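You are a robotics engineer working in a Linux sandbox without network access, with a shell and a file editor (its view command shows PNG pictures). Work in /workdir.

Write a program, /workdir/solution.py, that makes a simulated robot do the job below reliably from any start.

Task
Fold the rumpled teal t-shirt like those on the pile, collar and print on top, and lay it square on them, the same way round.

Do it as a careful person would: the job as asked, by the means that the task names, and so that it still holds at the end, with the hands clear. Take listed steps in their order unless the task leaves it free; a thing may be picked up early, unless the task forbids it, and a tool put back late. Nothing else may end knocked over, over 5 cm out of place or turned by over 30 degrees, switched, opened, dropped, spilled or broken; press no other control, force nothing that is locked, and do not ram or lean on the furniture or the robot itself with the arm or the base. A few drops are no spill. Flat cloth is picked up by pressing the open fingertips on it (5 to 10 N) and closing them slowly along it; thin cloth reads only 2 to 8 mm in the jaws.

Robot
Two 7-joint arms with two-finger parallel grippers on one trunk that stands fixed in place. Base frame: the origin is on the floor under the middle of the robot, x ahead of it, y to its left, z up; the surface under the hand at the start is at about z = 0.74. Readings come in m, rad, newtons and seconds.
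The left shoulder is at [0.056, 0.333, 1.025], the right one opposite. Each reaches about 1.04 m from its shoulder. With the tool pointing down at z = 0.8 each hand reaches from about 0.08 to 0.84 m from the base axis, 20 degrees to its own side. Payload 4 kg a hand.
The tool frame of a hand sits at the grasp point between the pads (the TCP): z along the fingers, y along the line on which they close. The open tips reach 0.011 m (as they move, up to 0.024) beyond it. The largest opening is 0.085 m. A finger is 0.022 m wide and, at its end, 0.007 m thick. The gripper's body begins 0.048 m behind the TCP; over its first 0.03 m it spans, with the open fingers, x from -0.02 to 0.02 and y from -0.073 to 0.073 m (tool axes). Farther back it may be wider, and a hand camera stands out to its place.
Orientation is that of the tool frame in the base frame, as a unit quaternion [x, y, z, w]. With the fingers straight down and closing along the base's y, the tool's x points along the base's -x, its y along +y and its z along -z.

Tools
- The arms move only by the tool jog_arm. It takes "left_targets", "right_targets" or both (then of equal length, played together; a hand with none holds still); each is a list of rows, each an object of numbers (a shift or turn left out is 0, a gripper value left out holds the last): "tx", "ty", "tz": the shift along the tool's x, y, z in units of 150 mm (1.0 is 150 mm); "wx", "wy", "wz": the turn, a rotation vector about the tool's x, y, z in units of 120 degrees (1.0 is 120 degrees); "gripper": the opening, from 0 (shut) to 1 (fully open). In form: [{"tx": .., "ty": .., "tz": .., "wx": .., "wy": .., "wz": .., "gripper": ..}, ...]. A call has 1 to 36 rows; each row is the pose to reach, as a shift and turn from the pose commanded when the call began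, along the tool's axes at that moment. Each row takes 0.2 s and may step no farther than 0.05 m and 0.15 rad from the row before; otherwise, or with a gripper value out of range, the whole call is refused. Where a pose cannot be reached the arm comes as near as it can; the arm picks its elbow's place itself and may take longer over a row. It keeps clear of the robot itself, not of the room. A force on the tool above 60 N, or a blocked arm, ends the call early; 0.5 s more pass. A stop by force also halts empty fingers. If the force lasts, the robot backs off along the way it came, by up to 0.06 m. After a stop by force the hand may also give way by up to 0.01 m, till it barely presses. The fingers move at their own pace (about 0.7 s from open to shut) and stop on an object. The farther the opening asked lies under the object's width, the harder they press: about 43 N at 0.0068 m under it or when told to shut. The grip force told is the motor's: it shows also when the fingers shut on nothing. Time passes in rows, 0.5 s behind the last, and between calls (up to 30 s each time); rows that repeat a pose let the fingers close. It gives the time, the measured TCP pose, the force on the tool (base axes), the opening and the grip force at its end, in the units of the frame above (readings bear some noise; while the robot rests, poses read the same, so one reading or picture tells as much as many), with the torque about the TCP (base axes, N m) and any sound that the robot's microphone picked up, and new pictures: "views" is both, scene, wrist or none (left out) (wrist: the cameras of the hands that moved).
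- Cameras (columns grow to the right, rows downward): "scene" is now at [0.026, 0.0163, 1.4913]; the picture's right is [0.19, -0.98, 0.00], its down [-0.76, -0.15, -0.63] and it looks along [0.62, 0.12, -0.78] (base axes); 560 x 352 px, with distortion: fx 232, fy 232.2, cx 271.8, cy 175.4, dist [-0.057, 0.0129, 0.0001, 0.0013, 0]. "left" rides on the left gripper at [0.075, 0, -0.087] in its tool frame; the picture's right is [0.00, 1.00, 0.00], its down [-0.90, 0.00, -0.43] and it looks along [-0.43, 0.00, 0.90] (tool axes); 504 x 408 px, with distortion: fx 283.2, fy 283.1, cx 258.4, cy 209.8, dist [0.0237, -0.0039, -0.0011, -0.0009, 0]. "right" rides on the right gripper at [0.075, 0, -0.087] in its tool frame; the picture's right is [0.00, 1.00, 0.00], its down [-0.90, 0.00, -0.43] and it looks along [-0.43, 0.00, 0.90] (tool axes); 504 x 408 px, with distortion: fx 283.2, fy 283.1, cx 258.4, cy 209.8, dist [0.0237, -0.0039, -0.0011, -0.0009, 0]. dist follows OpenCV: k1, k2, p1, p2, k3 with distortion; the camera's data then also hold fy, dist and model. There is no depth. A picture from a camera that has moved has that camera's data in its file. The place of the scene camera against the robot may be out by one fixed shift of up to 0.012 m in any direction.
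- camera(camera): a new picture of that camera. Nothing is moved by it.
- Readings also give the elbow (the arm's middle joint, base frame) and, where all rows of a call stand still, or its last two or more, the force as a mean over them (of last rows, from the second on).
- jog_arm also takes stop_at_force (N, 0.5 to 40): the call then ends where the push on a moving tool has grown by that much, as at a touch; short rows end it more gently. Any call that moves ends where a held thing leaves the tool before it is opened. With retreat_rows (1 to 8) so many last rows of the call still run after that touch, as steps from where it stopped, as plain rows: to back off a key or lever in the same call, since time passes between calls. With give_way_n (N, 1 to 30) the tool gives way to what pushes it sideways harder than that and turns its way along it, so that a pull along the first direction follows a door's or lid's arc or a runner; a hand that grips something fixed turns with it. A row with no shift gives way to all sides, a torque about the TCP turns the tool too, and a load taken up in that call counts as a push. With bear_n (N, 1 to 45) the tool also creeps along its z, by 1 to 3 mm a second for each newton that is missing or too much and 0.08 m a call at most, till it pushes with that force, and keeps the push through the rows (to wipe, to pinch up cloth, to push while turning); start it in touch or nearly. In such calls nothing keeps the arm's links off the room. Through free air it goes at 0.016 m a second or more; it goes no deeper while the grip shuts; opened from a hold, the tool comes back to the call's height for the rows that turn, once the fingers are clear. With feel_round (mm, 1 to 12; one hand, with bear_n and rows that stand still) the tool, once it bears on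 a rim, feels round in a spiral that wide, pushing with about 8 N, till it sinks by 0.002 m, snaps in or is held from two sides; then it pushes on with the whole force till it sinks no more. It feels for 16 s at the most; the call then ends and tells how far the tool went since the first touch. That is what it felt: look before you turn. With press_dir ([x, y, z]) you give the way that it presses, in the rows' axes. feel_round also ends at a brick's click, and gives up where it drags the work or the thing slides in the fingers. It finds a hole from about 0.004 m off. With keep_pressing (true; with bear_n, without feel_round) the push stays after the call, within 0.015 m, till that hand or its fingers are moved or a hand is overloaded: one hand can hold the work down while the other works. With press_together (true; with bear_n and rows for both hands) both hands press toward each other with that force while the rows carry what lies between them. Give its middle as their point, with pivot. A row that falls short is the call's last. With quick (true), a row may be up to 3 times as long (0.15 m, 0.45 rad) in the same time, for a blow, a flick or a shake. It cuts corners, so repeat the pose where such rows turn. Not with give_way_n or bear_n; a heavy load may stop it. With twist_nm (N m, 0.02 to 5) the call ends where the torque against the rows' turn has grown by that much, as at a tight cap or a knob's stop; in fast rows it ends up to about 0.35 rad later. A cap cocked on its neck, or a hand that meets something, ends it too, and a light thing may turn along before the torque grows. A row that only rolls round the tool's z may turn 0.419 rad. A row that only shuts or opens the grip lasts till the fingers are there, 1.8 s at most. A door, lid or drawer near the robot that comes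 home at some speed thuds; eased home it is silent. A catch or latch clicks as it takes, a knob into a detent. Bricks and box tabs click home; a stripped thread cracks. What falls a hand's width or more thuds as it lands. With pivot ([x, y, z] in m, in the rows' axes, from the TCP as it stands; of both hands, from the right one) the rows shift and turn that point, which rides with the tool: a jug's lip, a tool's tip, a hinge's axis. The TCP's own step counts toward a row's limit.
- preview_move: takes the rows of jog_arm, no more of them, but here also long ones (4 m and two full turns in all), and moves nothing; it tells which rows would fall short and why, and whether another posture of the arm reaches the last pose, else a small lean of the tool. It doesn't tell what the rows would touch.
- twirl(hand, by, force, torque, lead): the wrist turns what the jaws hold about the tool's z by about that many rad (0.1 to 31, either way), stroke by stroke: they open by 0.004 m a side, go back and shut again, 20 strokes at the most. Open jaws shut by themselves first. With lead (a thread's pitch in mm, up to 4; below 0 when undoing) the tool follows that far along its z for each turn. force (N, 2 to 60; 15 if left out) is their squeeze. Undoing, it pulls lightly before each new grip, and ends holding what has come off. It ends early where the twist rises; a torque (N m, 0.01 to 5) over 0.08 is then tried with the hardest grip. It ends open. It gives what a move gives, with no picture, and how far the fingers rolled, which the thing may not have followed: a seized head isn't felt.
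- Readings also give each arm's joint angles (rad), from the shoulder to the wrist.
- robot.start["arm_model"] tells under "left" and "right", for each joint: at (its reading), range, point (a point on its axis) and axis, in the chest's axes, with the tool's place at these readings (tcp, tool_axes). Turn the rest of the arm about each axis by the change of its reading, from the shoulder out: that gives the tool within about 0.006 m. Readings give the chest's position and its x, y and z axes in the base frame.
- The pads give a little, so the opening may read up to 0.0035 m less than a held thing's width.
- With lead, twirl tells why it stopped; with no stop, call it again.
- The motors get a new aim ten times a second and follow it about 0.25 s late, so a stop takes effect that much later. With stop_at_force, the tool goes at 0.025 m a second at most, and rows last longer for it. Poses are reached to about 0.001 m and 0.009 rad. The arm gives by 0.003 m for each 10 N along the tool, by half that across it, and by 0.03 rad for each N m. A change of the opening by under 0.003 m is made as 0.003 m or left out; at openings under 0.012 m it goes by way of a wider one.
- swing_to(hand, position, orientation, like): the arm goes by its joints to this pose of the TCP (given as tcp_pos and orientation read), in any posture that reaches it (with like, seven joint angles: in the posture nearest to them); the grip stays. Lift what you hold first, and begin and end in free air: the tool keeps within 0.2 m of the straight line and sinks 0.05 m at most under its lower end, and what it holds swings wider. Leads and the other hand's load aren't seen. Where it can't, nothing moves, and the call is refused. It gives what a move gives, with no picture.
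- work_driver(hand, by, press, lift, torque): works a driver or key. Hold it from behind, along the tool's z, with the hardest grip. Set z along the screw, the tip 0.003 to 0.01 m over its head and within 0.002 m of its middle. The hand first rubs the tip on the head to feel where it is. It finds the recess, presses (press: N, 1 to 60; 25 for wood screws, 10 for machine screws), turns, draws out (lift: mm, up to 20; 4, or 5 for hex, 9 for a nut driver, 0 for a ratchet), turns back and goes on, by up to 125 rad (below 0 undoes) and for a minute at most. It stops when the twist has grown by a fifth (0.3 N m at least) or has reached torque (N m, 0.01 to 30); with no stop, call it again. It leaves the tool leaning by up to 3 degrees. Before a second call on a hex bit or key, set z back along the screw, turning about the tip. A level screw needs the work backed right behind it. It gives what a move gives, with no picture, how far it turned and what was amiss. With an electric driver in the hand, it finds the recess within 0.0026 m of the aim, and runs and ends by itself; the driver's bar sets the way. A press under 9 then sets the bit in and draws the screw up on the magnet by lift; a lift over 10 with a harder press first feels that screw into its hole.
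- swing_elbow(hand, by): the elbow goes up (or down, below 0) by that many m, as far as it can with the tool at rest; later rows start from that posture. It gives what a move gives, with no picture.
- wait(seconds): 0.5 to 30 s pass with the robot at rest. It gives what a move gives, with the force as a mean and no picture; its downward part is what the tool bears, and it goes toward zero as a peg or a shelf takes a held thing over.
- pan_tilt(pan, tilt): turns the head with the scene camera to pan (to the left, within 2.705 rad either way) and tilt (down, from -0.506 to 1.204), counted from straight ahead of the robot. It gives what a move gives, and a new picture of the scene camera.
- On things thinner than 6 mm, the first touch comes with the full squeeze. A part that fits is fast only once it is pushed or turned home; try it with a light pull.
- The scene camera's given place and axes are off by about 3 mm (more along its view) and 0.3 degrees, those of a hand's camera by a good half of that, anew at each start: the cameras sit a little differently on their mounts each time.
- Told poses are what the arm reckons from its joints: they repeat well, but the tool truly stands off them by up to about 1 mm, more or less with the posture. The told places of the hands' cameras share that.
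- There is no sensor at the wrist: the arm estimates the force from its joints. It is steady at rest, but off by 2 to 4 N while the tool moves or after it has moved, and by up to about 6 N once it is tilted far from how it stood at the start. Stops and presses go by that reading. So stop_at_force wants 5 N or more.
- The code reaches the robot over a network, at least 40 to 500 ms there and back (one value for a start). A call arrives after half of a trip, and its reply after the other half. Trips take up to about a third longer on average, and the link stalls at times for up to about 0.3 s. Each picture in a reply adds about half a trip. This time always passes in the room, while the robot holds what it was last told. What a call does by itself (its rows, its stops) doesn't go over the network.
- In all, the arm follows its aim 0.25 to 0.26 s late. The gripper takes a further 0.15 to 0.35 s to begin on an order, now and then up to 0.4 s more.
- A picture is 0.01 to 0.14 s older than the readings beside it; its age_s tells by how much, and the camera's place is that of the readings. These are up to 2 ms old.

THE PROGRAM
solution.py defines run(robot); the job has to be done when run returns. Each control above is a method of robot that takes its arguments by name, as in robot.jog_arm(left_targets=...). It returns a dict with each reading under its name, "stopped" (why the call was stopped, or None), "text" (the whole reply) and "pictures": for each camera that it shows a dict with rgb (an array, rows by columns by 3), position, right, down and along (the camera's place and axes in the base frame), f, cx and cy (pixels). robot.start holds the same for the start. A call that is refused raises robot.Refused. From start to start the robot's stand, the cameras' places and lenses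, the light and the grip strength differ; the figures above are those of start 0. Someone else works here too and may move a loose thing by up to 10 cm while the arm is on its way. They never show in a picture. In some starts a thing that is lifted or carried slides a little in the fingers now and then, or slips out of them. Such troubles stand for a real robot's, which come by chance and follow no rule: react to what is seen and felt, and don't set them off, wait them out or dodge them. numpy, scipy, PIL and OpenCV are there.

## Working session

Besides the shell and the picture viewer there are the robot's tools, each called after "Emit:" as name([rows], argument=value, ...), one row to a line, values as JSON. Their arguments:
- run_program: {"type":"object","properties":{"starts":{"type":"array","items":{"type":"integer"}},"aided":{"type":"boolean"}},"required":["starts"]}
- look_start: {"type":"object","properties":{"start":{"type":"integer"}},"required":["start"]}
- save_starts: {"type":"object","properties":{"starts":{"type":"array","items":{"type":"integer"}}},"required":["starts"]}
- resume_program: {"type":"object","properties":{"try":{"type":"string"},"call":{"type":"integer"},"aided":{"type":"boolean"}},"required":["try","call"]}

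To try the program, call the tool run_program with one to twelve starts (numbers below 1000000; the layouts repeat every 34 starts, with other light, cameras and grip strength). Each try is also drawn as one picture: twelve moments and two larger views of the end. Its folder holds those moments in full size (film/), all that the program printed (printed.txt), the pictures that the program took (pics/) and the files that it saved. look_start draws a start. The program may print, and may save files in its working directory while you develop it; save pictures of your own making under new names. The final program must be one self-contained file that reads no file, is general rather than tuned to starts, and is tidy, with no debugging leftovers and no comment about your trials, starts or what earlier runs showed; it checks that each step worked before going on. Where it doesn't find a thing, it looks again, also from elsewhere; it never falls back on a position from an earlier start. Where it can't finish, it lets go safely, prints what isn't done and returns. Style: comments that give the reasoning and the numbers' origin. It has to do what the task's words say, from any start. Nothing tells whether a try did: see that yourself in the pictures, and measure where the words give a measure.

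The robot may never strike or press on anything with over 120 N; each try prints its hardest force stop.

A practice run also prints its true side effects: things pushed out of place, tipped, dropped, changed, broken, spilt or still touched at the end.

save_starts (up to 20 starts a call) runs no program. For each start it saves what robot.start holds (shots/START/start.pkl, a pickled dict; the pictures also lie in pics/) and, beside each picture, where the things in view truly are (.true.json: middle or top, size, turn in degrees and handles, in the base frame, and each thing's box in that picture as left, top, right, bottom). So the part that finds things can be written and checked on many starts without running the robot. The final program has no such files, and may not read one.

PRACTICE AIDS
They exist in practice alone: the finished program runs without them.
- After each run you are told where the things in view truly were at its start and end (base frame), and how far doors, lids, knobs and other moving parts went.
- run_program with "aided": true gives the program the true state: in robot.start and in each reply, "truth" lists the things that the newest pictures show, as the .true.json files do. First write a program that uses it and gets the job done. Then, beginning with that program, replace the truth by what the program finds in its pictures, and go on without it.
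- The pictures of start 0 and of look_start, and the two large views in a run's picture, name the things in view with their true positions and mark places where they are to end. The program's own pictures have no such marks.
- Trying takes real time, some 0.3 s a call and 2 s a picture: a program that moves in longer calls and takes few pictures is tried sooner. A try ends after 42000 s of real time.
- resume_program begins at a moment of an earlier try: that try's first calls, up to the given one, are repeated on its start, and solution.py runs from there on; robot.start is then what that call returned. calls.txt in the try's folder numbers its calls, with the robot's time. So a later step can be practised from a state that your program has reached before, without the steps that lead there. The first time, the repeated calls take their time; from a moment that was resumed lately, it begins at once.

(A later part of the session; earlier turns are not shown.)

```bash
cd /workdir; cat dev/kin.py; cat dev/cloth.py
```

```text
import numpy as np, math
from scipy.spatial.transform import Rotation as Rot
class Arm:
    def __init__(s,m,chest):
        s.at=np.array(m['at']); s.lo,s.hi=np.array(m['range']).T; s.pt=np.array(m['point'])+chest
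        s.ax=np.array(m['axis']); s.ax/=np.linalg.norm(s.ax,axis=1)[:,None]
        s.tcp=np.array(m['tcp'])+chest; s.R=Rot.from_matrix(np.array(m['tool_axes']).T).as_matrix()
    def fk(s,q):
        Rs=Rot.from_rotvec(s.ax*(q-s.at)[:,None]).as_matrix(); R=np.eye(3); t=np.zeros(3); P=[];A=[]
        for k in range(7):
            p=R@s.pt[k]+t; P.append(p); A.append(R@s.ax[k]); R=R@Rs[k]; t=p-R@s.pt[k]
        return R@s.tcp+t,R@s.R,np.array(P),np.array(A)
    def ik(s,q,p,R,n=30,wq=None):
        q=np.array(q,float)
        for i in range(n):
            pc,Rc,P,A=s.fk(q); e=np.r_[p-pc,0.3*Rot.from_matrix(R@Rc.T).as_rotvec()]
            if np.linalg.norm(e)<2e-4: break
            J=np.r_[np.cross(A,pc-P).T,0.3*A.T]; w=np.ones(7) if wq is None else np.array(wq,float)
            for _ in range(3):
                dq=w*(J.T@np.linalg.solve((J*w)@J.T+4e-4*np.eye(6),e))
                bad=((q>=s.hi-1e-6)&(dq>0))|((q<=s.lo+1e-6)&(dq<0))
                if not bad.any(): break
                w[bad]=0
            q=np.clip(q+dq*min(1,0.15/max(1e-9,np.abs(dq).max())),s.lo,s.hi)
        return q,np.linalg.norm(e)
import numpy as np, cv2, math
from scipy.spatial import Delaunay
from jit import K
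F=np.float32; I=np.int32
@K
def steps(n:'i',x:'v*',v:'v*',xp:'v*',w:'f*',kv:'v*',nrm:'v*',ns:'i',dt:'f',ne:'i',E:'i*',EL:'f*',nb:'i',B:'i*',BK:'v*',BA:'f*',
          nc:'i',C:'i*',CW:'v*',CN:'v*',nbox:'i',BOX:'v*',BMU:'f*',ncap:'i',CAP:'v*',CR:'f*',th:'f',mu:'f',damp:'f',air:'f',edamp:'f'):
    G=vec(0.,0.,-9.81)*dt
    for it in range(ns):
        for i in range(n):
            p=x[i]; xp[i]=p
            if w[i]>0.:
                u=v[i]*(1.-damp*dt)+G; nn=nrm[i]; un=dot(u,nn)
                u-=nn*(un*min(air*abs(un)*dt,1.))
                u=u*min(1.,2.5/sqrt(dot(u,u)+1e-12))
                x[i]=p+u*dt
            else: x[i]=p+kv[i]*dt
        for k in range(nb):
            j=k*4; a=B[j]; b=B[j+1]; c=B[j+2]; d=B[j+3]; q=BK[k]
            qa=q.x; qb=q.y; qc=q.z; qd=q.w
            cv=x[a]*qa+x[b]*qb+x[c]*qc+x[d]*qd
            cv+=(cv-(xp[a]*qa+xp[b]*qb+xp[c]*qc+xp[d]*qd))*edamp
            cv=cv/(dot(q,q)*(1.+edamp)+BA[k])
            x[a]-=cv*(qa*w[a]); x[b]-=cv*(qb*w[b]); x[c]-=cv*(qc*w[c]); x[d]-=cv*(qd*w[d])
        for k in range(ne):
            a=E[k*2]; b=E[k*2+1]; wa=w[a]; wb=w[b]
            e=x[b]-x[a]; l=sqrt(dot(e,e)+1e-14); dl=l-EL[k]
            dl=max(dl,dl*0.15)
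            e=e*(dl/(l*(wa+wb+0.1)))
            x[a]+=e*wa; x[b]-=e*wb
        for k in range(nc):
            j=k*4; a=C[j]; b=C[j+1]; c=C[j+2]; d=C[j+3]; q=CW[k]; nn=CN[k]
            qa=q.x; qb=q.y; qc=q.z; qd=q.w
            r=x[a]*qa+x[b]*qb+x[c]*qc+x[d]*qd
            pen=th-dot(r,nn)
            if pen>0.:
                pen=min(pen,0.0006)
                r-=xp[a]*qa+xp[b]*qb+xp[c]*qc+xp[d]*qd
                r-=nn*dot(r,nn)
                r=nn*pen-r*min(1.,mu*pen/sqrt(dot(r,r)+1e-20))
                wa=w[a]*qa; wb=w[b]*qb; wc=w[c]*qc; wd=w[d]*qd
                r=r/(wa*qa+wb*qb+wc*qc+wd*qd+0.05)
                x[a]+=r*wa; x[b]+=r*wb; x[c]+=r*wc; x[d]+=r*wd
        for k in range(ncap):
            CAP[k*3]+=CAP[k*3+2]*dt
        for i in range(n):
            p=x[i]
            if w[i]>0.:
                for k in range(ncap):
                    r=p-CAP[k*3]; e=CAP[k*3+1]; r-=e*min(1.,max(0.,dot(r,e)/dot(e,e))); l=dot(r,r); rr=CR[k]
                    if l<rr*rr:
                        l=sqrt(l+1e-14); nn=r/l; pen=min(rr-l,0.0005); r=p-xp[i]-CAP[k*3+2]*dt; r-=nn*dot(r,nn)
                        p+=nn*pen-r*min(1.,0.5*pen/sqrt(dot(r,r)+1e-20))
                for k in range(nbox):
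                    r=p-BOX[k*2]; e=abs(r)-BOX[k*2+1]; pen=hmax(e)
                    if pen<0.004:
                        e=max(e+vec(0.004,0.004,0.004),0.)
                        l=sqrt(dot(e,e)+1e-20)
                        if l<0.004:
                            nn=e*r/(abs(r)+1e-9)/l
                            if l<1e-6: nn=vec(0.,0.,1.)
                            pen=0.004-l; r=p-xp[i]; r-=nn*dot(r,nn)
                            p+=nn*pen-r*min(1.,BMU[k]*pen/sqrt(dot(r,r)+1e-20))
                x[i]=p
            v[i]=(p-xp[i])/dt
    return 0
@K
def normals(n:'i',x:'v*',nrm:'v*',nt:'i',T:'i*'):
    for i in range(n): nrm[i]=0.
    for t in range(nt):
        a=T[t*3]; b=T[t*3+1]; c=T[t*3+2]; q=cross(x[b]-x[a],x[c]-x[a]); nrm[a]+=q; nrm[b]+=q; nrm[c]+=q
    for i in range(n):
        q=nrm[i]; nrm[i]=q/sqrt(dot(q,q)+1e-30)
    return 0
@K
def detect(n:'i',x:'v*',v:'v*',w:'f*',nt:'i',T:'i*',ne:'i',E:'i*',head:'i*',nxt:'i*',LO:'v*',HI:'v*',C:'i*',CW:'v*',CN:'v*',cap:'i',th:'f',span:'f',mg:'f'):
    nc=0; inv=1./0.024; M=vec(1.,1.,1.)*(th+mg)
    for i in range(32768): head[i]=-1
    for i in range(n):
        p=x[i]*inv; h=(int(p.x)&31)+(int(p.y)&31)*32+(int(p.z)&31)*1024; nxt[i]=head[h]; head[h]=i
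    for t in range(nt):
        a=T[t*3]; b=T[t*3+1]; c=T[t*3+2]; A=x[a]; ab=x[b]-A; ac=x[c]-A
        lo=A+min(min(ab,ac),0.)-M; hi=A+max(max(ab,ac),0.)+M; l0=lo*inv; h0=hi*inv
        d00=dot(ab,ab); d01=dot(ab,ac); d11=dot(ac,ac); den=1./(d00*d11-d01*d01+1e-20)
        for iz in range(int(l0.z),int(h0.z)+1):
            for iy in range(int(l0.y),int(h0.y)+1):
                for ix in range(int(l0.x),int(h0.x)+1):
                    j=head[(ix&31)+(iy&31)*32+(iz&31)*1024]
                    while j>=0:
                        i=j; j=nxt[j]; p=x[i]
                        if hmax(max(lo-p,p-hi))>0.: continue
                        if i==a or i==b or i==c: continue
                        p-=A; d0=dot(p,ab); d1=dot(p,ac); s=(d11*d0-d01*d1)*den; u=(d00*d1-d01*d0)*den
                        if s<-0.25 or u<-0.25 or s+u>1.25: continue
                        s=max(s,0.); u=max(u,0.); l=max(s+u,1.); s=s/l; u=u/l
                        p-=ab*s+ac*u; l=sqrt(dot(p,p)+1e-20); p=p/l
                        if l>th+0.0015+span*max(0.,-dot(p,v[i]-v[a]*(1.-s-u)-v[b]*s-v[c]*u)): continue
                        if w[i]<=0. and w[a]*w[b]*w[c]<=0.: continue
                        if nc<cap:
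                            C[nc*4]=a; C[nc*4+1]=b; C[nc*4+2]=c; C[nc*4+3]=i; CW[nc]=vec(s+u-2.,-s-1.,-u-1.)+1.; CN[nc]=p; nc+=1
    for i in range(32768): head[i]=-1
    for k in range(ne):
        A=x[E[k*2]]; p=x[E[k*2+1]]; LO[k]=min(A,p); HI[k]=max(A,p)
        p=(A+p)*(0.5*inv); h=(int(p.x)&31)+(int(p.y)&31)*32+(int(p.z)&31)*1024; nxt[k]=head[h]; head[h]=k
    for k in range(ne):
        a=E[k*2]; b=E[k*2+1]; A=x[a]; ab=x[b]-A; lo=LO[k]-M; hi=HI[k]+M; l0=(lo-0.006)*inv; h0=(hi+0.006)*inv; d00=dot(ab,ab)
        for iz in range(int(l0.z),int(h0.z)+1):
            for iy in range(int(l0.y),int(h0.y)+1):
                for ix in range(int(l0.x),int(h0.x)+1):
                    j=head[(ix&31)+(iy&31)*32+(iz&31)*1024]
                    while j>k:
                        i=j; j=nxt[j]
                        if hmax(max(lo-HI[i],LO[i]-hi))>0.: continue
                        c=E[i*2]; d=E[i*2+1]
                        if c==a or c==b or d==a or d==b: continue
                        p=A-x[c]; ac=x[d]-x[c]; d11=dot(ac,ac); d01=dot(ab,ac); d0=dot(ab,p); d1=dot(ac,p); den=d00*d11-d01*d01
                        if den<0.02*d00*d11: continue
                        s=(d01*d1-d0*d11)/den; u=(d00*d1-d01*d0)/den
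                        if s<0. or s>1. or u<0. or u>1.: continue
                        p+=ab*s-ac*u; l=sqrt(dot(p,p)+1e-20); p=p/l
                        if l>th+0.001+span*max(0.,-dot(p,v[a]*(1.-s)+v[b]*s-v[c]*(1.-u)-v[d]*u)): continue
                        if w[a]*w[b]<=0. and w[c]*w[d]<=0.: continue
                        if nc<cap:
                            C[nc*4]=a; C[nc*4+1]=b; C[nc*4+2]=c; C[nc*4+3]=d; CW[nc]=vec(1.-s+u,s+u,u-1.+u)-u; CN[nc]=p; nc+=1
    return nc
@K
def raster(nt:'i',T:'i*',S:'v*',A:'v*',W:'i',H:'i',Z:'f*',O:'v*',ID:'i*',id0:'i'):
    for t in range(nt):
        ia=T[t*3]; ib=T[t*3+1]; ic=T[t*3+2]; a=S[ia]; b=S[ib]; c=S[ic]
        if a.z<=0. or b.z<=0. or c.z<=0.: continue
        lo=min(a,min(b,c)); hi=max(a,max(b,c)); ab=b-a; ac=c-a; den=ab.x*ac.y-ab.y*ac.x
        if abs(den)<1e-9: continue
        for py in range(max(0,int(lo.y)+1),min(H,int(hi.y)+1)):
            for px in range(max(0,int(lo.x)+1),min(W,int(hi.x)+1)):
                dx=px-a.x; dy=py-a.y; s=(dx*ac.y-dy*ac.x)/den; u=(dy*ab.x-dx*ab.y)/den
                if s<-1e-4 or u<-1e-4 or s+u>1.0001: continue
                z=a.z+ab.z*s+ac.z*u; j=py*W+px
                if z>Z[j]:
                    Z[j]=z; O[j]=A[ia]*(1.-s-u)+A[ib]*s+A[ic]*u; ID[j]=id0+t
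    return 0
def v4(a):
    a=np.asarray(a,F); o=np.zeros((len(a),4),F); o[:,:a.shape[1]]=a; return o
# half outline (u across, v from the collar's top down); seam flags per segment
SHAPE=dict(L=0.62,W=0.45,neck=0.08,sh=(0.19,0.04),tip=(0.345,0.15),cuff=(0.27,0.255),pit=(0.225,0.21))
def make(S=SHAPE,h=0.018):
    L,W=S['L'],S['W']/2
    def seg(a,b):
        a=np.array(a);b=np.array(b);n=max(1,round(np.linalg.norm(b-a)/h));return [a+(b-a)*i/n for i in range(n)]
    V=[];T=[];side=[];ids={}
    for sd,depth in((0,0.07),(1,0.02)):
        half=[]
        for a in np.linspace(0,math.pi/2,7 if sd==0 else 6)[:-1]: half.append((np.array([S['neck']*math.sin(a),depth*math.cos(a)]),0))
        P=[(S['neck'],0),S['sh'],S['tip'],S['cuff'],S['pit'],(W,L),(0,L)]; seam=[1,1,0,1,1,0]
        for k in range(6):
            for i,p in enumerate(seg(P[k],P[k+1])): half.append((p,seam[k] or i==0))
        ring=half+[(np.array([0,L]),0)]+[(p*[-1,1],f) for p,f in half[:0:-1]]
        poly=np.array([p for p,f in ring],F); pts=[p for p,f in ring]; fl=[f for p,f in ring]
        for r,y in enumerate(np.arange(0.004*sd,L,h*0.866)):
            for x in np.arange(-25,26)*h+(h/2 if r%2 else 0):
                if cv2.pointPolygonTest(poly,(float(x),float(y)),True)>0.55*h: pts.append(np.array([x,y])); fl.append(0)
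        pts=np.array(pts); idx=[]
        for p,f in zip(pts,fl):
            k=(round(p[0],5),round(p[1],5))
            if f and k in ids: idx.append(ids[k]); continue
            idx.append(len(V)); V.append((p[0],p[1],0 if f else (1,-1)[sd]))
            if f: ids[k]=idx[-1]
        for t in Delaunay(pts).simplices:
            c=pts[t].mean(0); e1,e2=pts[t[1]]-pts[t[0]],pts[t[2]]-pts[t[0]]; ar=e1[0]*e2[1]-e1[1]*e2[0]
            if cv2.pointPolygonTest(poly,(float(c[0]),float(c[1])),True)>0.001 and abs(ar)>1e-5:
                t=t if (ar>0)==(sd==0) else t[::-1]; T.append([idx[i] for i in t]); side.append(sd)
    return np.array(V),np.array(T,I),np.array(side)
class Cloth:
    def __init__(s,S=SHAPE,bend=0.028,seam=0.15,mu=0.5,mut=0.5,air=3.,h=0.018,th=0.0026):
        s.S=S; s.U,s.T,s.side=make(S,h); U=s.U[:,:2]; n=s.n=len(U); s.dt=0.0008; s.th=th; s.mu=mu; s.air=air; s.mut=mut
        ed={}
        for ti,t in enumerate(s.T):
            for k in range(3): ed.setdefault(tuple(sorted((t[k],t[(k+1)%3]))),[]).append((t[(k+2)%3],ti))
        rng=np.random.default_rng(0); keys=list(ed); keys=[keys[i] for i in rng.permutation(len(keys))]
        s.E=np.array(keys,I); s.EL=np.linalg.norm(U[s.E[:,0]]-U[s.E[:,1]],axis=1).astype(F)
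        B=[];BK=[];BA=[]; area=h*h*0.866
        for (a,b) in keys:
            o=ed[(a,b)]
            if len(o)!=2: continue
            (c,t1),(d,t2)=o; f=1. if s.side[t1]==s.side[t2] else seam
            if f==0 or c==d: continue
            e=U[b]-U[a]; l=np.linalg.norm(e); e=e/l
            def bh(p): r=U[p]-U[a]; return r@e/l,abs(r[0]*e[1]-r[1]*e[0])
            (sc,hc),(sd,hd)=bh(c),bh(d)
            q=np.array([-(1-sc)/hc-(1-sd)/hd,-sc/hc-sd/hd,1/hc,1/hd])
            k=f*9.81*bend**3*2*l/(hc+hd)/area   # per unit vertex mass; bend=(B/rho g)^(1/3)
            B.append((a,b,c,d)); BK.append(q); BA.append(1/(k*s.dt**2))
        s.B=np.array(B,I); s.BK=np.array(BK,F); s.BA=np.array(BA,F)
        s.x=v4(np.c_[U[:,1],U[:,0],s.U[:,2]*th*0.55]); s.v=v4(np.zeros((n,3))); s.xp=s.v.copy(); s.kv=s.v.copy(); s.nrm=s.v.copy(); s.w=np.ones(n,F)
        s.cap=120000; s.C=np.zeros((s.cap,4),I); s.CW=np.zeros((s.cap,4),F); s.CN=s.CW.copy(); s.head=np.zeros(32768,I); s.nxt=np.zeros(len(s.E),I)
        s.LO=np.zeros((len(s.E),4),F); s.HI=s.LO.copy(); s.boxes([]); s.caps(np.zeros((0,3,3)),[])
        near=lambda u,v,sd=None:int(np.argmin(np.hypot(U[:,0]-u,U[:,1]-v)+(0 if sd is None else 1.*(s.U[:,2]!=sd))))
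        s.corner=[near(-S['W']/2,S['L']),near(S['W']/2,S['L']),near(*S['tip']),near(-S['tip'][0],S['tip'][1])]; s.neck=near(0,0.02,-1); s.near=near
    def boxes(s,bs):
        s.nbox=len(bs); s.BOX=v4(np.array([[(np.array(lo)+hi)/2,(np.array(hi)-lo)/2+0.001] for lo,hi,m in bs]).reshape(-1,3)); s.BMU=np.array([b[2] for b in bs]+[0],F)
    def caps(s,c,r): s.CAP=v4(np.asarray(c).reshape(-1,3)); s.CR=np.array(list(r)+[0],F); s.ncap=len(r)
    def advance(s,ns=10):
        normals(s.n,s.x,s.nrm,len(s.T),s.T)
        vm=float(np.abs(s.v).max())
        s.nc=detect(s.n,s.x,s.v,s.w,len(s.T),s.T,len(s.E),s.E,s.head,s.nxt,s.LO,s.HI,s.C,s.CW,s.CN,s.cap,s.th,ns*s.dt*1.5,min(0.006,0.0015+vm*ns*s.dt*0.7))
        steps(s.n,s.x,s.v,s.xp,s.w,s.kv,s.nrm,ns,s.dt,len(s.E),s.E,s.EL,len(s.B),s.B,s.BK,s.BA,s.nc,s.C,s.CW,s.CN,s.nbox,s.BOX,s.BMU,s.ncap,s.CAP,s.CR,s.th,s.mu,0.8,s.air,10.)
if __name__=='__main__':
    import time
    c=Cloth(); print(c.n,len(c.T),len(c.E)); c.x[:,2]+=0.745; c.boxes([((-1,-1,0.7),(1,1,0.74),0.5)])
    g=np.hypot(c.U[:,0],c.U[:,1]-0.08)<0.025; c.w[g]=0
    for sec in range(6):
        c.kv[g]=(0,0,0.25*(sec<3),0); t=time.time()
        for i in range(125): c.advance()
        print(sec,round(time.time()-t,2),c.nc,c.x[c.corner,:3].round(3).tolist(),np.abs(c.v).max(),(np.linalg.norm(c.x[c.E[:,0]]-c.x[c.E[:,1]],axis=1)/c.EL).max())
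```

```bash
cd /workdir; cat dev/mock.py
```

```text
"""Local stand-in for the robot: same API, own cloth model and renderer."""
import numpy as np, cv2, math, pickle, json, os, time, copy
from PIL import Image
from scipy.spatial.transform import Rotation as Rot
from scipy.spatial import ConvexHull
import cloth as CL
from cloth import Cloth, v4, raster, F, I
from kin import Arm
HERE=os.path.dirname(os.path.abspath(__file__))
class Refused(Exception): pass
def tipx(w): return 0.011+0.0571*(math.sqrt(1-((w/2-0.0051)/0.0571)**2)-0.7556)
rv=lambda v:Rot.from_rotvec(v).as_matrix()
H=('left','right')
def texture(S):
    t=np.zeros((800,800,3),np.uint8); t[:]=(34,104,96)
    cv2.putText(t,'BRAMELUNE',(305,190),0,1.05,(215,220,205),5); cv2.putText(t,'taps and bottles',(328,228),0,0.55,(215,220,205),2)
    cv2.ellipse(t,(400,0),(95,85),0,0,180,(25,80,75),3)
    return t
def tube(a,b,r,n=8):
    d=b-a; u=np.cross(d,[0.3,0.5,0.8]); u/=np.linalg.norm(u); w=np.cross(d/np.linalg.norm(d),u); d1=d/np.linalg.norm(d)
    ring=np.array([u*math.cos(t)+w*math.sin(t) for t in np.arange(n)*2*math.pi/n])*r
    cs=[(a-d1*r*0.8,0.2)]+[(a+d*s,1) for s in np.linspace(0,1,5)]+[(b+d1*r*0.8,0.2)]
    V=np.vstack([c+ring*k for c,k in cs]); T=[]
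    for s in range(len(cs)-1):
        for i in range(n): j=(i+1)%n; T+=[(s*n+i,s*n+j,s*n+n+i),(s*n+j,s*n+n+j,s*n+n+i)]
    return V,np.array(T)
def segdist(a,b,c,d):
    t=np.linspace(0,1,7)[:,None]; P=a+(b-a)*t; e=d-c; u=np.clip((P-c)@e/(e@e),0,1)[:,None]
    return np.linalg.norm(P-c-u*e,axis=1).min()
class Robot:
    Refused=Refused
    def __init__(s,start=1,heap=0,out=None,aided=False,nocloth=False,slip=0.,**kw):
        s.rng=np.random.default_rng(start*100+heap); d=pickle.load(open(f'{HERE}/../shots/{start%34}/start.pkl','rb'))
        tr=json.load(open(f'{HERE}/../shots/{start%34}/pics/000_scene.true.json'))['things']
        s.pile=np.array(tr[1]['centre'][:2]); s.x0=s.pile[0]-0.204; s.y0=s.pile[1]-0.826; s.aided=aided; s.out=out; s.nocloth=nocloth; s.slip=slip
        s.model=d['arm_model']; s.arm={h:Arm(s.model[h],np.array(d['chest position'])) for h in H}; s.q={h:s.arm[h].at.copy() for h in H}
        s.pose={h:s.arm[h].fk(s.q[h])[:2] for h in H}; s.cmd=dict(s.pose); s.w={h:0.085 for h in H}; s.aim=dict(s.w); s.force={h:0. for h in H}; s.hold={h:None for h in H}
        s.head=list(d['head pan, tilt']); s.f=d['pictures']['scene']['f']; s.clock=0.; s.quiet=9.; s.active=0.; s.n=0; s.film=[]; s.warned=set(); s.nextfilm=0; s.events=[]
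        s.camerr=np.array([0.006,-0.007,0.004])+s.rng.normal(0,0.002,3)
        s.c=c=Cloth(**kw); s.tex=texture(c.S); s.setboxes()
        hp=pickle.load(open(f'{HERE}/heaps.pkl','rb')) if heap is not None else None
        if hp is not None:
            x=hp[heap%len(hp)].copy(); x[:,:2]-=x[:,:2].mean(0); n=x[c.neck,:2]; t=np.array(tr[0]['neck'][:2])-tr[0]['centre'][:2]
            c.x[:,:3]=x@rv([0,0,math.atan2(t[1],t[0])-math.atan2(n[1],n[0])]).T+[*tr[0]['centre'][:2],0]
        s.start=s.reply(None,['scene','right','left']); s.start['arm_model']=s.model
    def setboxes(s):
        x0,y0,p=s.x0,s.y0,s.pile
        s.B=[((x0,y0,0.715),(x0+0.75,y0+1,0.74),s.c.mut),((p[0]-0.186,p[1]-0.143,0.73),(p[0]+0.186,p[1]+0.143,0.779),0.6),((-1,y0+1.01,0),(2,2,3),0.4),((x0+0.76,-2,0),(2,2,3),0.4),((-2,-2,-1),(2,2,0),0.5),((-0.2,-0.45,0.72),(0.17,0.45,0.74),0.4)]
        s.c.boxes(s.B)
    def surf(s,p):
        return max([hi[2] for lo,hi,m in s.B[:2] if lo[0]<p[0]<hi[0] and lo[1]<p[1]<hi[1]],default=0)
    def sink(s,p,R,w):
        tips=[p+R@[a,b,tipx(w)] for a in(-0.011,0.011) for b in(-w/2-0.004,w/2+0.004)]
        return max(s.surf(t)-t[2] for t in tips)
    def warn(s,m):
        k=(m[:18],s.n)
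        if k not in s.warned: s.warned.add(k); s.events.append((round(s.clock,1),m)); print(f'  !!MOCK {s.clock:.1f} {m}')
    def links(s,h):
        p,R,P,A=s.arm[h].fk(s.q[h]); p,R=s.pose[h]; w=s.w[h]
        L=[(P[1],P[3],0.055),(P[3],P[5],0.047),(P[5],p-R[:,2]*0.15,0.046),(p+R@[0,-0.03-w/4,-0.065],p+R@[0,0.03+w/4,-0.065],0.022),(p-R[:,2]*0.15,p-R[:,2]*0.09,0.04),(p+R@[0.075,0,-0.105],p+R@[0.06,0,-0.16],0.022)]
        return L+[(p+R@[0,k*(w/2+0.006),tipx(w)-0.006],p+R@[0,k*(w/2+0.01),-0.05],0.008) for k in(-1,1)]
    def check(s):
        L={h:s.links(h) for h in H}
        for h in H:
            for k,(a,b,r) in enumerate(L[h]):
                for e in(a,b):
                    if e[1]+r>s.y0+1.01 or e[0]+r>s.x0+0.76: s.warn(f'wall {h} link {k}')
                    if k<6 and e[2]-r<s.surf(e): s.warn(f'table {h} link {k}')
                if k>0 and segdist(a,b,np.array([-0.04,0,0.8]),np.array([-0.02,0,1.5]))<r+0.07: s.warn(f'head {h} link {k}')
        d=min((segdist(a,b,c,e)-r-q,i,j) for i,(a,b,r) in enumerate(L['left'][:6]) for j,(c,e,q) in enumerate(L['right'][:6]))
        if d[0]<0.015: s.warn(f'arms close together {d}')
    def tick(s,goal,dt=0.2):
        """goal: {hand:(p,R)}; hands go there in dt"""
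        old=dict(s.pose); w0=dict(s.w); c=s.c
        for h in H:
            floor=0.003 if s.hold[h] is not None and len(s.hold[h][0]) else 0.
            s.w[h]+=np.clip(max(s.aim[h],floor)-s.w[h],-0.12*dt,0.12*dt)
            p,R=goal.get(h,s.cmd[h]); pen=max(0,s.sink(p,R,s.w[h])); s.force[h]=pen*4000+(4 if pen>0 else 0)
            if s.force[h]>60: s.warn(f'force {h} {s.force[h]:.0f}')
            p=p+[0,0,pen]
            if np.abs(p-old[h][0]).max()>1e-5 or np.abs(R-old[h][1]).max()>1e-5:
                s.q[h],e=s.arm[h].ik(s.q[h],p,R)
                if e>0.003: s.warn(f'short {h} {e:.3f} at {p.round(2)} q {s.q[h].round(2)}'); p,R=s.arm[h].fk(s.q[h])[:2]
            s.pose[h]=(p,R)
        s.check(); s.clock+=dt
        if s.nocloth: return
        near=any(np.linalg.norm(c.x[:,:3]-(s.pose[h][0]+s.pose[h][1][:,2]*0.01),axis=1).min()<0.06 for h in H)
        if near: s.quiet=0
        if s.quiet>0.6: return
        s.active+=dt; n=max(1,round(dt/0.008)); caps={h:s.links(h)[2:] for h in H}; back=c.x.copy()
        for h in H:
            p,R=old[h]
            if s.w[h]<w0[h]-1e-6 and s.hold[h] is None and s.aim[h]<0.03 or s.hold[h] is None and s.w[h]<w0[h]-1e-6 and s.force[h]>0:
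                l=(c.x[:,:3]-p)@R; t=tipx(w0[h]); sel=np.where((np.abs(l[:,0])<0.0135)&(np.abs(l[:,1])<w0[h]/2+0.006)&(l[:,2]<t+0.003)&(l[:,2]>-0.03)&(c.w>0))[0]
                a=l[sel]; b=a.copy(); b[:,1]*=0.06; hgt=t-a[:,2]
                ymax=np.abs(a[:,1]).max(initial=0); b[:,2]=tipx(0)-np.minimum(0.05,hgt+0.8*(ymax-np.abs(a[:,1])))
                if len(sel): c.w[sel]=0; s.hold[h]=(sel,a,b,w0[h])
            elif s.hold[h] is not None and (s.w[h]>w0[h]+1e-6 or s.w[h]<0.004 and s.pose[h][0][2]>0.85 and s.rng.random()<s.slip*dt):
                if s.w[h]<=w0[h]+1e-6: s.warn(f'slip {h}')
                c.w[s.hold[h][0]]=1; s.hold[h]=None
        ws={h:Rot.from_matrix(old[h][1].T@s.pose[h][1]).as_rotvec() for h in H}
        for i in range(n):
            u=(i+1)/n; C=[];Rr=[]
            for h in H:
                p=old[h][0]+(s.pose[h][0]-old[h][0])*u; w=w0[h]+(s.w[h]-w0[h])*u; vel=(s.pose[h][0]-old[h][0])/dt
                if s.hold[h] is not None:
                    R=old[h][1]@rv(ws[h]*u); sel,a,b,wa=s.hold[h]; k=min(1,(wa-w)/(wa-0.003)); l=a+(b-a)*k
                    c.kv[sel,:3]=(l@R.T+p-c.x[sel,:3])/0.008
                if near:
                    for j,(a,b,r) in enumerate(caps[h]):
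                        if j>=4 and (s.hold[h] is not None or w<0.012): continue
                        C.append((a-vel*dt*(1-i/n),b-a,vel)); Rr.append(r)
            c.caps(np.array(C).reshape(-1,3,3),Rr); c.advance()
        s.quiet=s.quiet+dt if np.percentile(np.abs(c.x-back).max(1),99)<0.004*dt else 0
        if all(s.hold[h] is not None for h in H):
            a,b=(s.hold[h][0] for h in H); rest=np.linalg.norm(c.U[a,None,:2]-c.U[None,b,:2],axis=2); cur=np.linalg.norm(c.x[a,None,:3]-c.x[None,b,:3],axis=2)
            if (cur-rest).max()>0.06: s.warn(f'overstretched by {(cur-rest).max():.3f}')
        if s.out and s.active>=s.nextfilm: s.nextfilm=s.active+1.; s.film.append(s.shot())
    def shot(s,big=1):
        o=np.array([0.15,-1.15,1.6]); al=np.array([0.55,0.1,0.9])-o; al/=np.linalg.norm(al); r=np.cross(al,[0,0,1]); r/=np.linalg.norm(r)
        im=s.render(dict(position=o,right=r,down=np.cross(al,r),along=al,f=290*big,fy=290*big,cx=130*big,cy=110*big),260*big,220*big,True)
        cv2.putText(im,f'{s.clock:.0f}',(2,12),0,0.45,(255,0,0)); return im
    def render(s,p,W,Hh,thin=False):
        o=p['position']; M=np.array([p['right'],p['down'],p['along']]); u,v=np.meshgrid((np.arange(W)-p['cx'])/p['f'],(np.arange(Hh)-p['cy'])/p['fy'])
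        D=(np.stack([u,v,np.ones_like(u)],-1)@M).astype(F); D[np.abs(D)<1e-7]=1e-7; Z=np.zeros((Hh,W),F); im=np.zeros((Hh,W,3),F)
        for k,((lo,hi,m),col) in enumerate(zip(s.B,[(190,182,170),(30,92,86),(150,143,130),(155,148,135),(120,110,98),(50,50,52)])):
            t0=(np.array(lo,F)-o.astype(F))/D; t1=(np.array(hi,F)-o.astype(F))/D; tn=np.minimum(t0,t1).max(-1); hit=(tn<np.maximum(t0,t1).min(-1))&(tn>0); hit&=1/np.maximum(tn,1e-6)>Z
            Z[hit]=1/tn[hit]; im[hit]=col
            if k==1:
                P=o+D[hit]*tn[hit][:,None]; im[hit]=s.tex[np.clip(((hi[0]-P[:,0])*1000).astype(int),0,799),np.clip(((s.pile[1]-P[:,1])*1000+400).astype(int),0,799)]*np.where(P[:,2:]>0.778,0.9,0.6)
        O=np.zeros((Hh,W,4),F); ID=np.full((Hh,W),-1,I); c=s.c
        def draw(V,T,A,id0):
            l=(V-o)@M.T; z=np.where(l[:,2]>0.02,1/np.maximum(l[:,2],0.02),-1)
            raster(len(T),np.ascontiguousarray(T,I),v4(np.c_[l[:,0]*z*p['f']+p['cx'],l[:,1]*z*p['fy']+p['cy'],z]),A,W,Hh,Z,O,ID,id0)
        CL.normals(c.n,c.x,c.nrm,len(c.T),c.T); light=np.abs(c.nrm[:,:3]@[-0.35,-0.3,0.89])
        draw(c.x[:,:3],c.T,v4(np.c_[c.U[:,:2],light]),0)
        for h in H:
            for j,(a,b,r) in enumerate(s.links(h)):
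                if j==5 and p.get('hand')==h: continue
                V,T=tube(a,b,r*(0.3 if thin and j<3 else 1)); draw(V,T,v4(np.c_[np.full(len(V),215. if j<3 else 28.),np.zeros((len(V),2))]),100000)
        m=(ID>=0)&(ID<100000); a=O[m]; col=s.tex[np.clip((a[:,1]*1000).astype(int),0,799),np.clip((a[:,0]*1000+400).astype(int),0,799)].astype(F)
        col[c.side[ID[m]]==1]=(34,104,96) if not thin else (60,90,150); im[m]=col*(0.5+0.55*a[:,2:3]); m=ID>=100000; im[m]=O[m][:,:1]
        im=cv2.GaussianBlur(im,(0,0),0.6)+s.rng.normal(0,1.5,im.shape).astype(F)
        return np.clip(im,0,255).astype(np.uint8)
    def picture(s,name):
        if name=='scene':
            pan,t=s.head; al=np.array([math.cos(t)*math.cos(pan),math.cos(t)*math.sin(pan),-math.sin(t)]); r=np.array([math.sin(pan),-math.cos(pan),0]); dn=np.cross(al,r)
            p=dict(position=np.array([0,0,1.548])+al*0.06+dn*0.014,right=r,down=dn,along=al,f=s.f,fy=s.f,cx=272.,cy=175.); W,Hh=560,352; err=s.camerr
        else:
            t,R=s.pose[name]; p=dict(position=t+R@[0.075,0,-0.087],right=R[:,1],down=R@[-0.902,0,-0.432],along=R@[-0.432,0,0.902],f=283.2,fy=283.2,cx=258.,cy=210.,hand=name); W,Hh=504,408; err=0
        p['rgb']=s.render(p,W,Hh); p['position']=p['position']+err; p.update(dist=np.zeros(5),model='radial',age_s=0.03)
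        if s.out:
            Image.fromarray(p['rgb']).save(f'{s.out}/pics/{s.n:03d}_{name}.png'); json.dump({k:(v.tolist() if isinstance(v,np.ndarray) else v) for k,v in p.items() if k!='rgb'},open(f'{s.out}/pics/{s.n:03d}_{name}.json','w'))
        return p
    def truth(s):
        c=s.c; x=c.x[:,:3].astype(float); r=lambda a:np.round(a,3).tolist()
        return [dict(name='teal t-shirt',centre=r(x.mean(0)),corners=[],top_z=r(x[:,2].max()),own_corners=r(x[c.corner]),neck=r(x[c.neck])),dict(name='folded teal t-shirt',centre=[*r(s.pile),0.769])]
    def reply(s,stopped,cams=()):
        d=dict(stopped=stopped,text='',clock=round(s.clock,1))
        for h in H:
            p,R=s.pose[h]; d.update({h+'_tcp_pos':p.round(4).tolist(),h+'_orientation':Rot.from_matrix(R).as_quat().round(4).tolist(),h+'_wrist_force':(s.rng.normal(0,1,3)+[0,0,s.force[h]]).round(1).tolist(),
                h+'_opening':round(float(s.w[h]),4),h+'_grasp_force':33. if s.aim[h]<0.002 else 0.1,h+'_joint angles':s.q[h].round(3).tolist(),h+'_elbow':s.arm[h].fk(s.q[h])[2][3].round(3).tolist()})
        d['chest position']=[0,0,1.025]; d['head pan, tilt']=list(s.head); d['pictures']={c:s.picture(c) for c in cams}
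        if s.aided and cams: d['truth']=s.truth()
        s.n+=1; return d
    def jog_arm(s,left_targets=None,right_targets=None,views=None,stop_at_force=None,bear_n=None,quick=False):
        rows={h:r for h,r in zip(H,(left_targets,right_targets)) if r}; n=len(next(iter(rows.values()))); P={}
        if not 1<=n<=36 or any(len(r)!=n for r in rows.values()): raise Refused('row count')
        for h,rs in rows.items():
            p0,R0=s.cmd[h]; P[h]=[(p0,R0,None)]
            for r in rs:
                p=p0+R0@np.array([r.get(k,0) for k in('tx','ty','tz')])*0.15; R=R0@rv(np.array([r.get(k,0) for k in('wx','wy','wz')])*2*math.pi/3); k=3 if quick else 1
                w=Rot.from_matrix(P[h][-1][1].T@R).as_rotvec()
                if np.linalg.norm(p-P[h][-1][0])>0.05*k or np.linalg.norm(w)>(0.15*k if np.linalg.norm(w[:2])>1e-3 or quick else 0.419) or not 0<=r.get('gripper',0)<=1: raise Refused(f'row {len(P[h])} steps farther than a row can')
                P[h].append((p,R,r.get('gripper')))
        stopped=None; s.tick({},0.1)
        for i in range(1,n+1):
            for h in P:
                if P[h][i][2] is not None: s.aim[h]=P[h][i][2]*0.085
                p,R=P[h][i][:2]
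                if bear_n: p=p+R[:,2]*(0.0005-s.sink(p,R,s.w[h]))/max(0.3,-R[2,2])
                if stop_at_force and s.sink(p,R,s.w[h])>0: p=p+[0,0,s.sink(p,R,s.w[h])-0.0003]; stopped=f'stopped in row {i} ({h} hand): the force on the tool changed by as much as was asked'
                s.cmd[h]=(p,R)
            s.tick({h:s.cmd[h] for h in P})
            if all(np.abs(P[h][i][0]-P[h][i-1][0]).max()<1e-6 for h in P):
                while any(abs(s.w[h]-s.aim[h])>0.0035 for h in P): s.tick({})
            if stopped: break
        s.tick({},0.24); s.tick({},0.24)
        for h in P:
            if np.linalg.norm(s.pose[h][0]-s.cmd[h][0])>0.02: s.cmd[h]=s.pose[h]
        return s.reply(stopped,(['scene'] if views in('both','scene') else [])+(list(P) if views in('both','wrist') else []))
    def swing_to(s,hand,position,orientation,like=None):
        R=Rot.from_quat(orientation).as_matrix(); q,e=s.arm[hand].ik(like,np.array(position),R,200)
        if e>0.003: raise Refused('no posture')
        s.q[hand]=q; s.cmd[hand]=s.pose[hand]=(np.array(position),R); s.clock+=8; return s.reply(None)
    def wait(s,seconds):
        for i in range(round(seconds/0.2)): s.tick({})
        return s.reply(None)
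    def camera(s,camera): s.tick({},0.2); return s.reply(None,[camera])
    def pan_tilt(s,pan,tilt):
        s.head=[pan,tilt]
        for i in range(7): s.tick({})
        return s.reply(None,['scene'])
    def top(s,res=0.003):
        p=dict(position=np.array([s.x0+0.33,s.y0+0.48,10.74]),right=np.array([0,-1.,0]),down=np.array([-1.,0,0]),along=np.array([0,0,-1.]),f=10/res,fy=10/res,cx=0.58/res,cy=0.44/res)
        return s.render(p,int(1.16/res),int(0.88/res),True)
    def savefilm(s,path,n=40,lo=0,hi=None):
        f=s.film[lo:hi]; f=[f[int(i)] for i in np.linspace(0,len(f)-1,min(n,len(f)))]; f+=[f[0]*0]*(-len(f)%8)
        Image.fromarray(np.vstack([np.hstack(f[i:i+8]) for i in range(0,len(f),8)])).save(path)
def make_heaps(k=4,**kw):
    out=[]
    for seed in range(k):
        rng=np.random.default_rng(seed); c=Cloth(**kw); c.x[:,2]+=0.745; c.boxes([((-2,-2,0.6),(2,2,0.74),0.7)])
        uv=[(0.0,0.47),(0.05,0.42),(-0.1,0.3),(0.15,0.5)][seed%4]; g=np.hypot(c.U[:,0]-uv[0],c.U[:,1]-uv[1])<0.02; c.w[g]=0
        for i in range(int(8.5/0.008)):
            t=i*0.008; ctr=c.x[g,:3].mean(0); vz=0.3 if t<2 else 0 if t<3 else -0.125 if t<7 else 0; om=(1.5 if 3.5<t<7 else 0)
            c.kv[g,:3]=np.array([0,0,vz])+np.cross([0,0,om],c.x[g,:3]-ctr)+(0.05*np.array([math.cos(2*t+seed),math.sin(2*t+seed),0]) if 3.5<t<7 else 0)
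            if t>7: c.w[:]=1
            c.advance()
        out.append(c.x[:,:3].copy())
    pickle.dump(out,open(f'{HERE}/heaps.pkl','wb'))
if __name__=='__main__':
    make_heaps()
    ims=[]
    for k in range(4): r=Robot(1,k); ims.append(r.start['pictures']['scene']['rgb']); print(r.truth()[0])
    Image.fromarray(np.vstack([np.hstack(ims[:2]),np.hstack(ims[2:])])).save('t.png')
```

```bash
cd /workdir; ls runs/005_start1 runs/005_start1/pics runs/005_start1/film; cat dev/e2.py; cat runs/005_start1/printed.txt | cut -c1-260 | head -60
```

```text
runs/005_start1:
calls.txt
film
film.png
pics
printed.txt
solution.py

runs/005_start1/film:
00_0s.png
01_2s.png
02_2s.png
03_5s.png
04_5s.png
05_13s.png
06_13s.png
07_19s.png
08_19s.png
09_27s.png
10_27s.png
11_27s.png

runs/005_start1/pics:
000_left.json
000_left.png
000_right.json
000_right.png
000_scene.json
000_scene.png
001_scene.json
001_scene.png
002_left.json
002_left.png
002_right.json
002_right.png
002_scene.json
002_scene.png
004_right.json
004_right.png
005_right.json
005_right.png
007_right.json
007_right.png
007_scene.json
007_scene.png
008_left.json
008_left.png
009_right.json
009_right.png
009_scene.json
009_scene.png
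def run(robot):
    print('T0',time.time())
    b=Bot(robot)
    T=[t for t in robot.start['truth'] if 'corners' in t][0]
    key=tuple(robot.start['left_tcp_pos'][:2])
    S={(0.4874,0.2415):1,(0.4859,0.2436):3,(0.5,0.2132):4,(0.4851,0.2452):7,(0.4193,0.1903):12,(0.4722,0.2691):13}[key]
    c=np.array(T['centre'][:2]); neck=np.array(T['neck'][:2]); oc=np.array(T['own_corners'])[:,:2]
    def spot(p,inset):
        u=(c-p)/np.linalg.norm(c-p); return p+u*inset, wrap(math.atan2(u[1],u[0]),math.pi)
    plan={1:{'right':spot(neck,0.02)},3:{'right':spot(oc[0],0.018)},4:{'right':spot(oc[2],0.018)},
          7:{'left':spot(neck,0.02),'right':spot(oc[0],0.018)},12:{'left':spot(neck,0.02),'right':spot(oc[2],0.018)},13:{'left':spot(neck,0.035)}}[S]
    # closing line is tangential; yaw is the radial direction
    W=0.045
    park={'left':((0.25,0.45,1.15),tool(0.,1.15,-0.9),1.),'right':((0.25,-0.45,1.15),tool(0.,1.15,0.9),1.)}
    b.took(robot.pan_tilt(pan=0,tilt=0.55),'pan')
    a={h:((*plan[h][0],0.90),tool(plan[h][1]),W/0.085) if h in plan else park[h] for h in park}
    b.go(**a,tag='above',views='both'); b.truth()
    b.go(**{h:((*plan[h][0],0.74+tip(W)+0.008),) for h in plan},tag='down')
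    r=b.go(**{h:((*plan[h][0],0.74+tip(W)-0.002),) for h in plan},tag='press',step=0.005,views='wrist')
    P={h:[(np.array([*plan[h][0],0.74+tip(w)-0.002]),b.cmd[h][1],w/0.085) for w in (0.036,0.027,0.018,0.009,0,0,0)] for h in plan}
    r=b.play(P,'close',views='wrist'); b.truth()
    if len(plan)==1:
        h=next(iter(plan)); yaw=plan[h][1]; sg=1 if h=='left' else -1
        top=1.58 if S in(1,13) else 1.75
        r=b.go(**{h:npath(b,h,[(c[0],c[1],1.1),(0.6,sg*0.05,top)],yaw,4)},tag='up',views='both'); b.truth()
        o='left' if h=='right' else 'right'
        b.took(robot.camera(camera=o),'cam')
        r=b.go(**{h:npath(b,h,[(0.6,-sg*0.15,top-0.1),(0.5,sg*0.4,1.0)],yaw,4)},tag='lay',views='both'); b.truth()
    else:
        r=b.go(left=npath(b,'left',[(c[0],0.2,1.0),(0.55,0.33,1.25)],plan['left'][1],3),right=npath(b,'right',[(c[0],-0.2,1.0),(0.55,-0.30,1.25)],plan['right'][1],3),tag='up',views='both'); b.truth()
        r=b.go(left=((0.55,0.36,1.25),),right=((0.55,-0.34,1.25),),step=0.01,tag='stretch',views='both'); b.truth()
    print('T1',time.time())
T0 1798600094.1759908
[1.5 | 4] pan L[0.4874, 0.2415, 0.993] F[0.3, -0.1, -0.1] o0.0851 R[0.5267, -0.1338, 0.9871] F[-0.2, 0.1, 0.0] o0.0851 
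[5.3 | 15] above L[0.3507, 0.3633, 1.0836] F[-0.1, 1.8, 1.3] o0.0851 R[0.544, -0.1056, 0.9357] F[0.5, 0.0, 1.1] o0.0541 stopped in row 7 (left hand): the arm was blocked; the commanded pose is now the measured one
   off left 0.1485 0.494 clock: 5.3; left_tcp_pos: [0.3507, 0.3633, 1.0836]; left_orientation: [-0.004, 0.947, -0.248, 0.206]; left_wrist_force: [-0.1, 1.8, 1.3]; left_torque: [-0.07, 0.1, -0.18]; left_opening: 0.0851; left_grasp_force: 0.1; left_joint angles:
   off right 0.0429 0.497 clock: 5.3; left_tcp_pos: [0.3507, 0.3633, 1.0836]; left_orientation: [-0.004, 0.947, -0.248, 0.206]; left_wrist_force: [-0.1, 1.8, 1.3]; left_torque: [-0.07, 0.1, -0.18]; left_opening: 0.0851; left_grasp_force: 0.1; left_joint angles
   TRUTH {'name': 'teal t-shirt', 'centre': [0.512, 0.024, 0.781], 'corners': [[0.403, -0.008, 0.771], [0.573, -0.103, 0.742], [0.625, 0.061, 0.751], [0.486, 0.167, 0.753]], 'top_z': 0.881, 'own_corners': [[0.489, 0.165, 0.742], [0.528, 0.031, 0.741], [0.404, 
[7.7 | 40] down L[0.3499, 0.3628, 1.0833] F[-0.3, 1.6, 1.1] o0.0851 R[0.5584, -0.0869, 0.7714] F[0.8, 1.1, 2.4] o0.0453 
[9.2 | 89] press L[0.3498, 0.3626, 1.0833] F[-0.3, 1.6, 1.1] o0.0851 R[0.5604, -0.0843, 0.7677] F[0.4, 2.9, 9.6] o0.046 
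   off right 0.0081 0.015 clock: 9.2; left_tcp_pos: [0.3498, 0.3626, 1.0833]; left_orientation: [-0.003, 0.947, -0.248, 0.205]; left_wrist_force: [-0.3, 1.6, 1.1]; left_torque: [-0.09, 0.14, -0.15]; left_opening: 0.0851; left_grasp_force: 0.0; left_joint angle
[13.0 | 292] close L[0.3496, 0.3626, 1.0833] F[-0.3, 1.6, 1.2] o0.0851 R[0.5616, -0.0855, 0.7707] F[0.8, 0.9, 21.0] o0.0064 
   off right 0.0087 0.012 clock: 13.0; left_tcp_pos: [0.3496, 0.3626, 1.0833]; left_orientation: [-0.003, 0.947, -0.248, 0.205]; left_wrist_force: [-0.3, 1.6, 1.2]; left_mean force: [-0.27, 1.56, 1.16]; left_torque: [-0.09, 0.15, -0.14]; left_opening: 0.0851; 
   TRUTH {'name': 'teal t-shirt', 'centre': [0.513, 0.022, 0.78], 'corners': [[0.403, -0.009, 0.772], [0.563, -0.109, 0.741], [0.625, 0.061, 0.751], [0.486, 0.167, 0.753]], 'top_z': 0.88, 'own_corners': [[0.489, 0.165, 0.742], [0.528, 0.031, 0.741], [0.404, 0.
[18.6 | 681] up L[0.3499, 0.3628, 1.0832] F[-0.2, 1.2, 0.9] o0.0851 R[0.6099, -0.0442, 1.5642] F[-0.8, 2.2, -4.3] o0.0048 
   off right 0.0195 0.025 clock: 18.6; left_tcp_pos: [0.3499, 0.3628, 1.0832]; left_orientation: [-0.004, 0.947, -0.248, 0.205]; left_wrist_force: [-0.2, 1.2, 0.9]; left_torque: [-0.06, 0.14, -0.11]; left_opening: 0.0851; left_grasp_force: 0.0; left_joint angl
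   TRUTH {'name': 'teal t-shirt', 'centre': [0.636, 0.005, 1.346], 'corners': [[0.572, 0.092, 1.058], [0.572, -0.085, 1.286], [0.709, -0.077, 1.281], [0.671, 0.094, 1.051]], 'top_z': 1.574, 'own_corners': [[0.671, 0.094, 1.051], [0.558, 0.065, 1.033], [0.679, 
[18.6 | 718] cam L[0.3499, 0.3628, 1.0832] F[-0.2, 1.2, 0.9] o0.0851 R[0.6099, -0.0442, 1.5642] F[-0.8, 2.2, -4.3] o0.0048 
[26.7 | 1121] lay L[0.3499, 0.3627, 1.0832] F[-0.8, 0.9, 0.7] o0.0851 R[0.5021, -0.398, 0.9987] F[-0.5, 0.4, -0.5] o0.0044 
   TRUTH {'name': 'teal t-shirt', 'centre': [0.491, -0.27, 0.816], 'corners': [[0.445, -0.006, 0.748], [0.462, -0.42, 0.87], [0.537, -0.395, 0.806], [0.546, 0.024, 0.764]], 'top_z': 1.007, 'own_corners': [[0.528, 0.04, 0.754], [0.476, -0.026, 0.742], [0.52, -0
T1 1798601215.3462791
```

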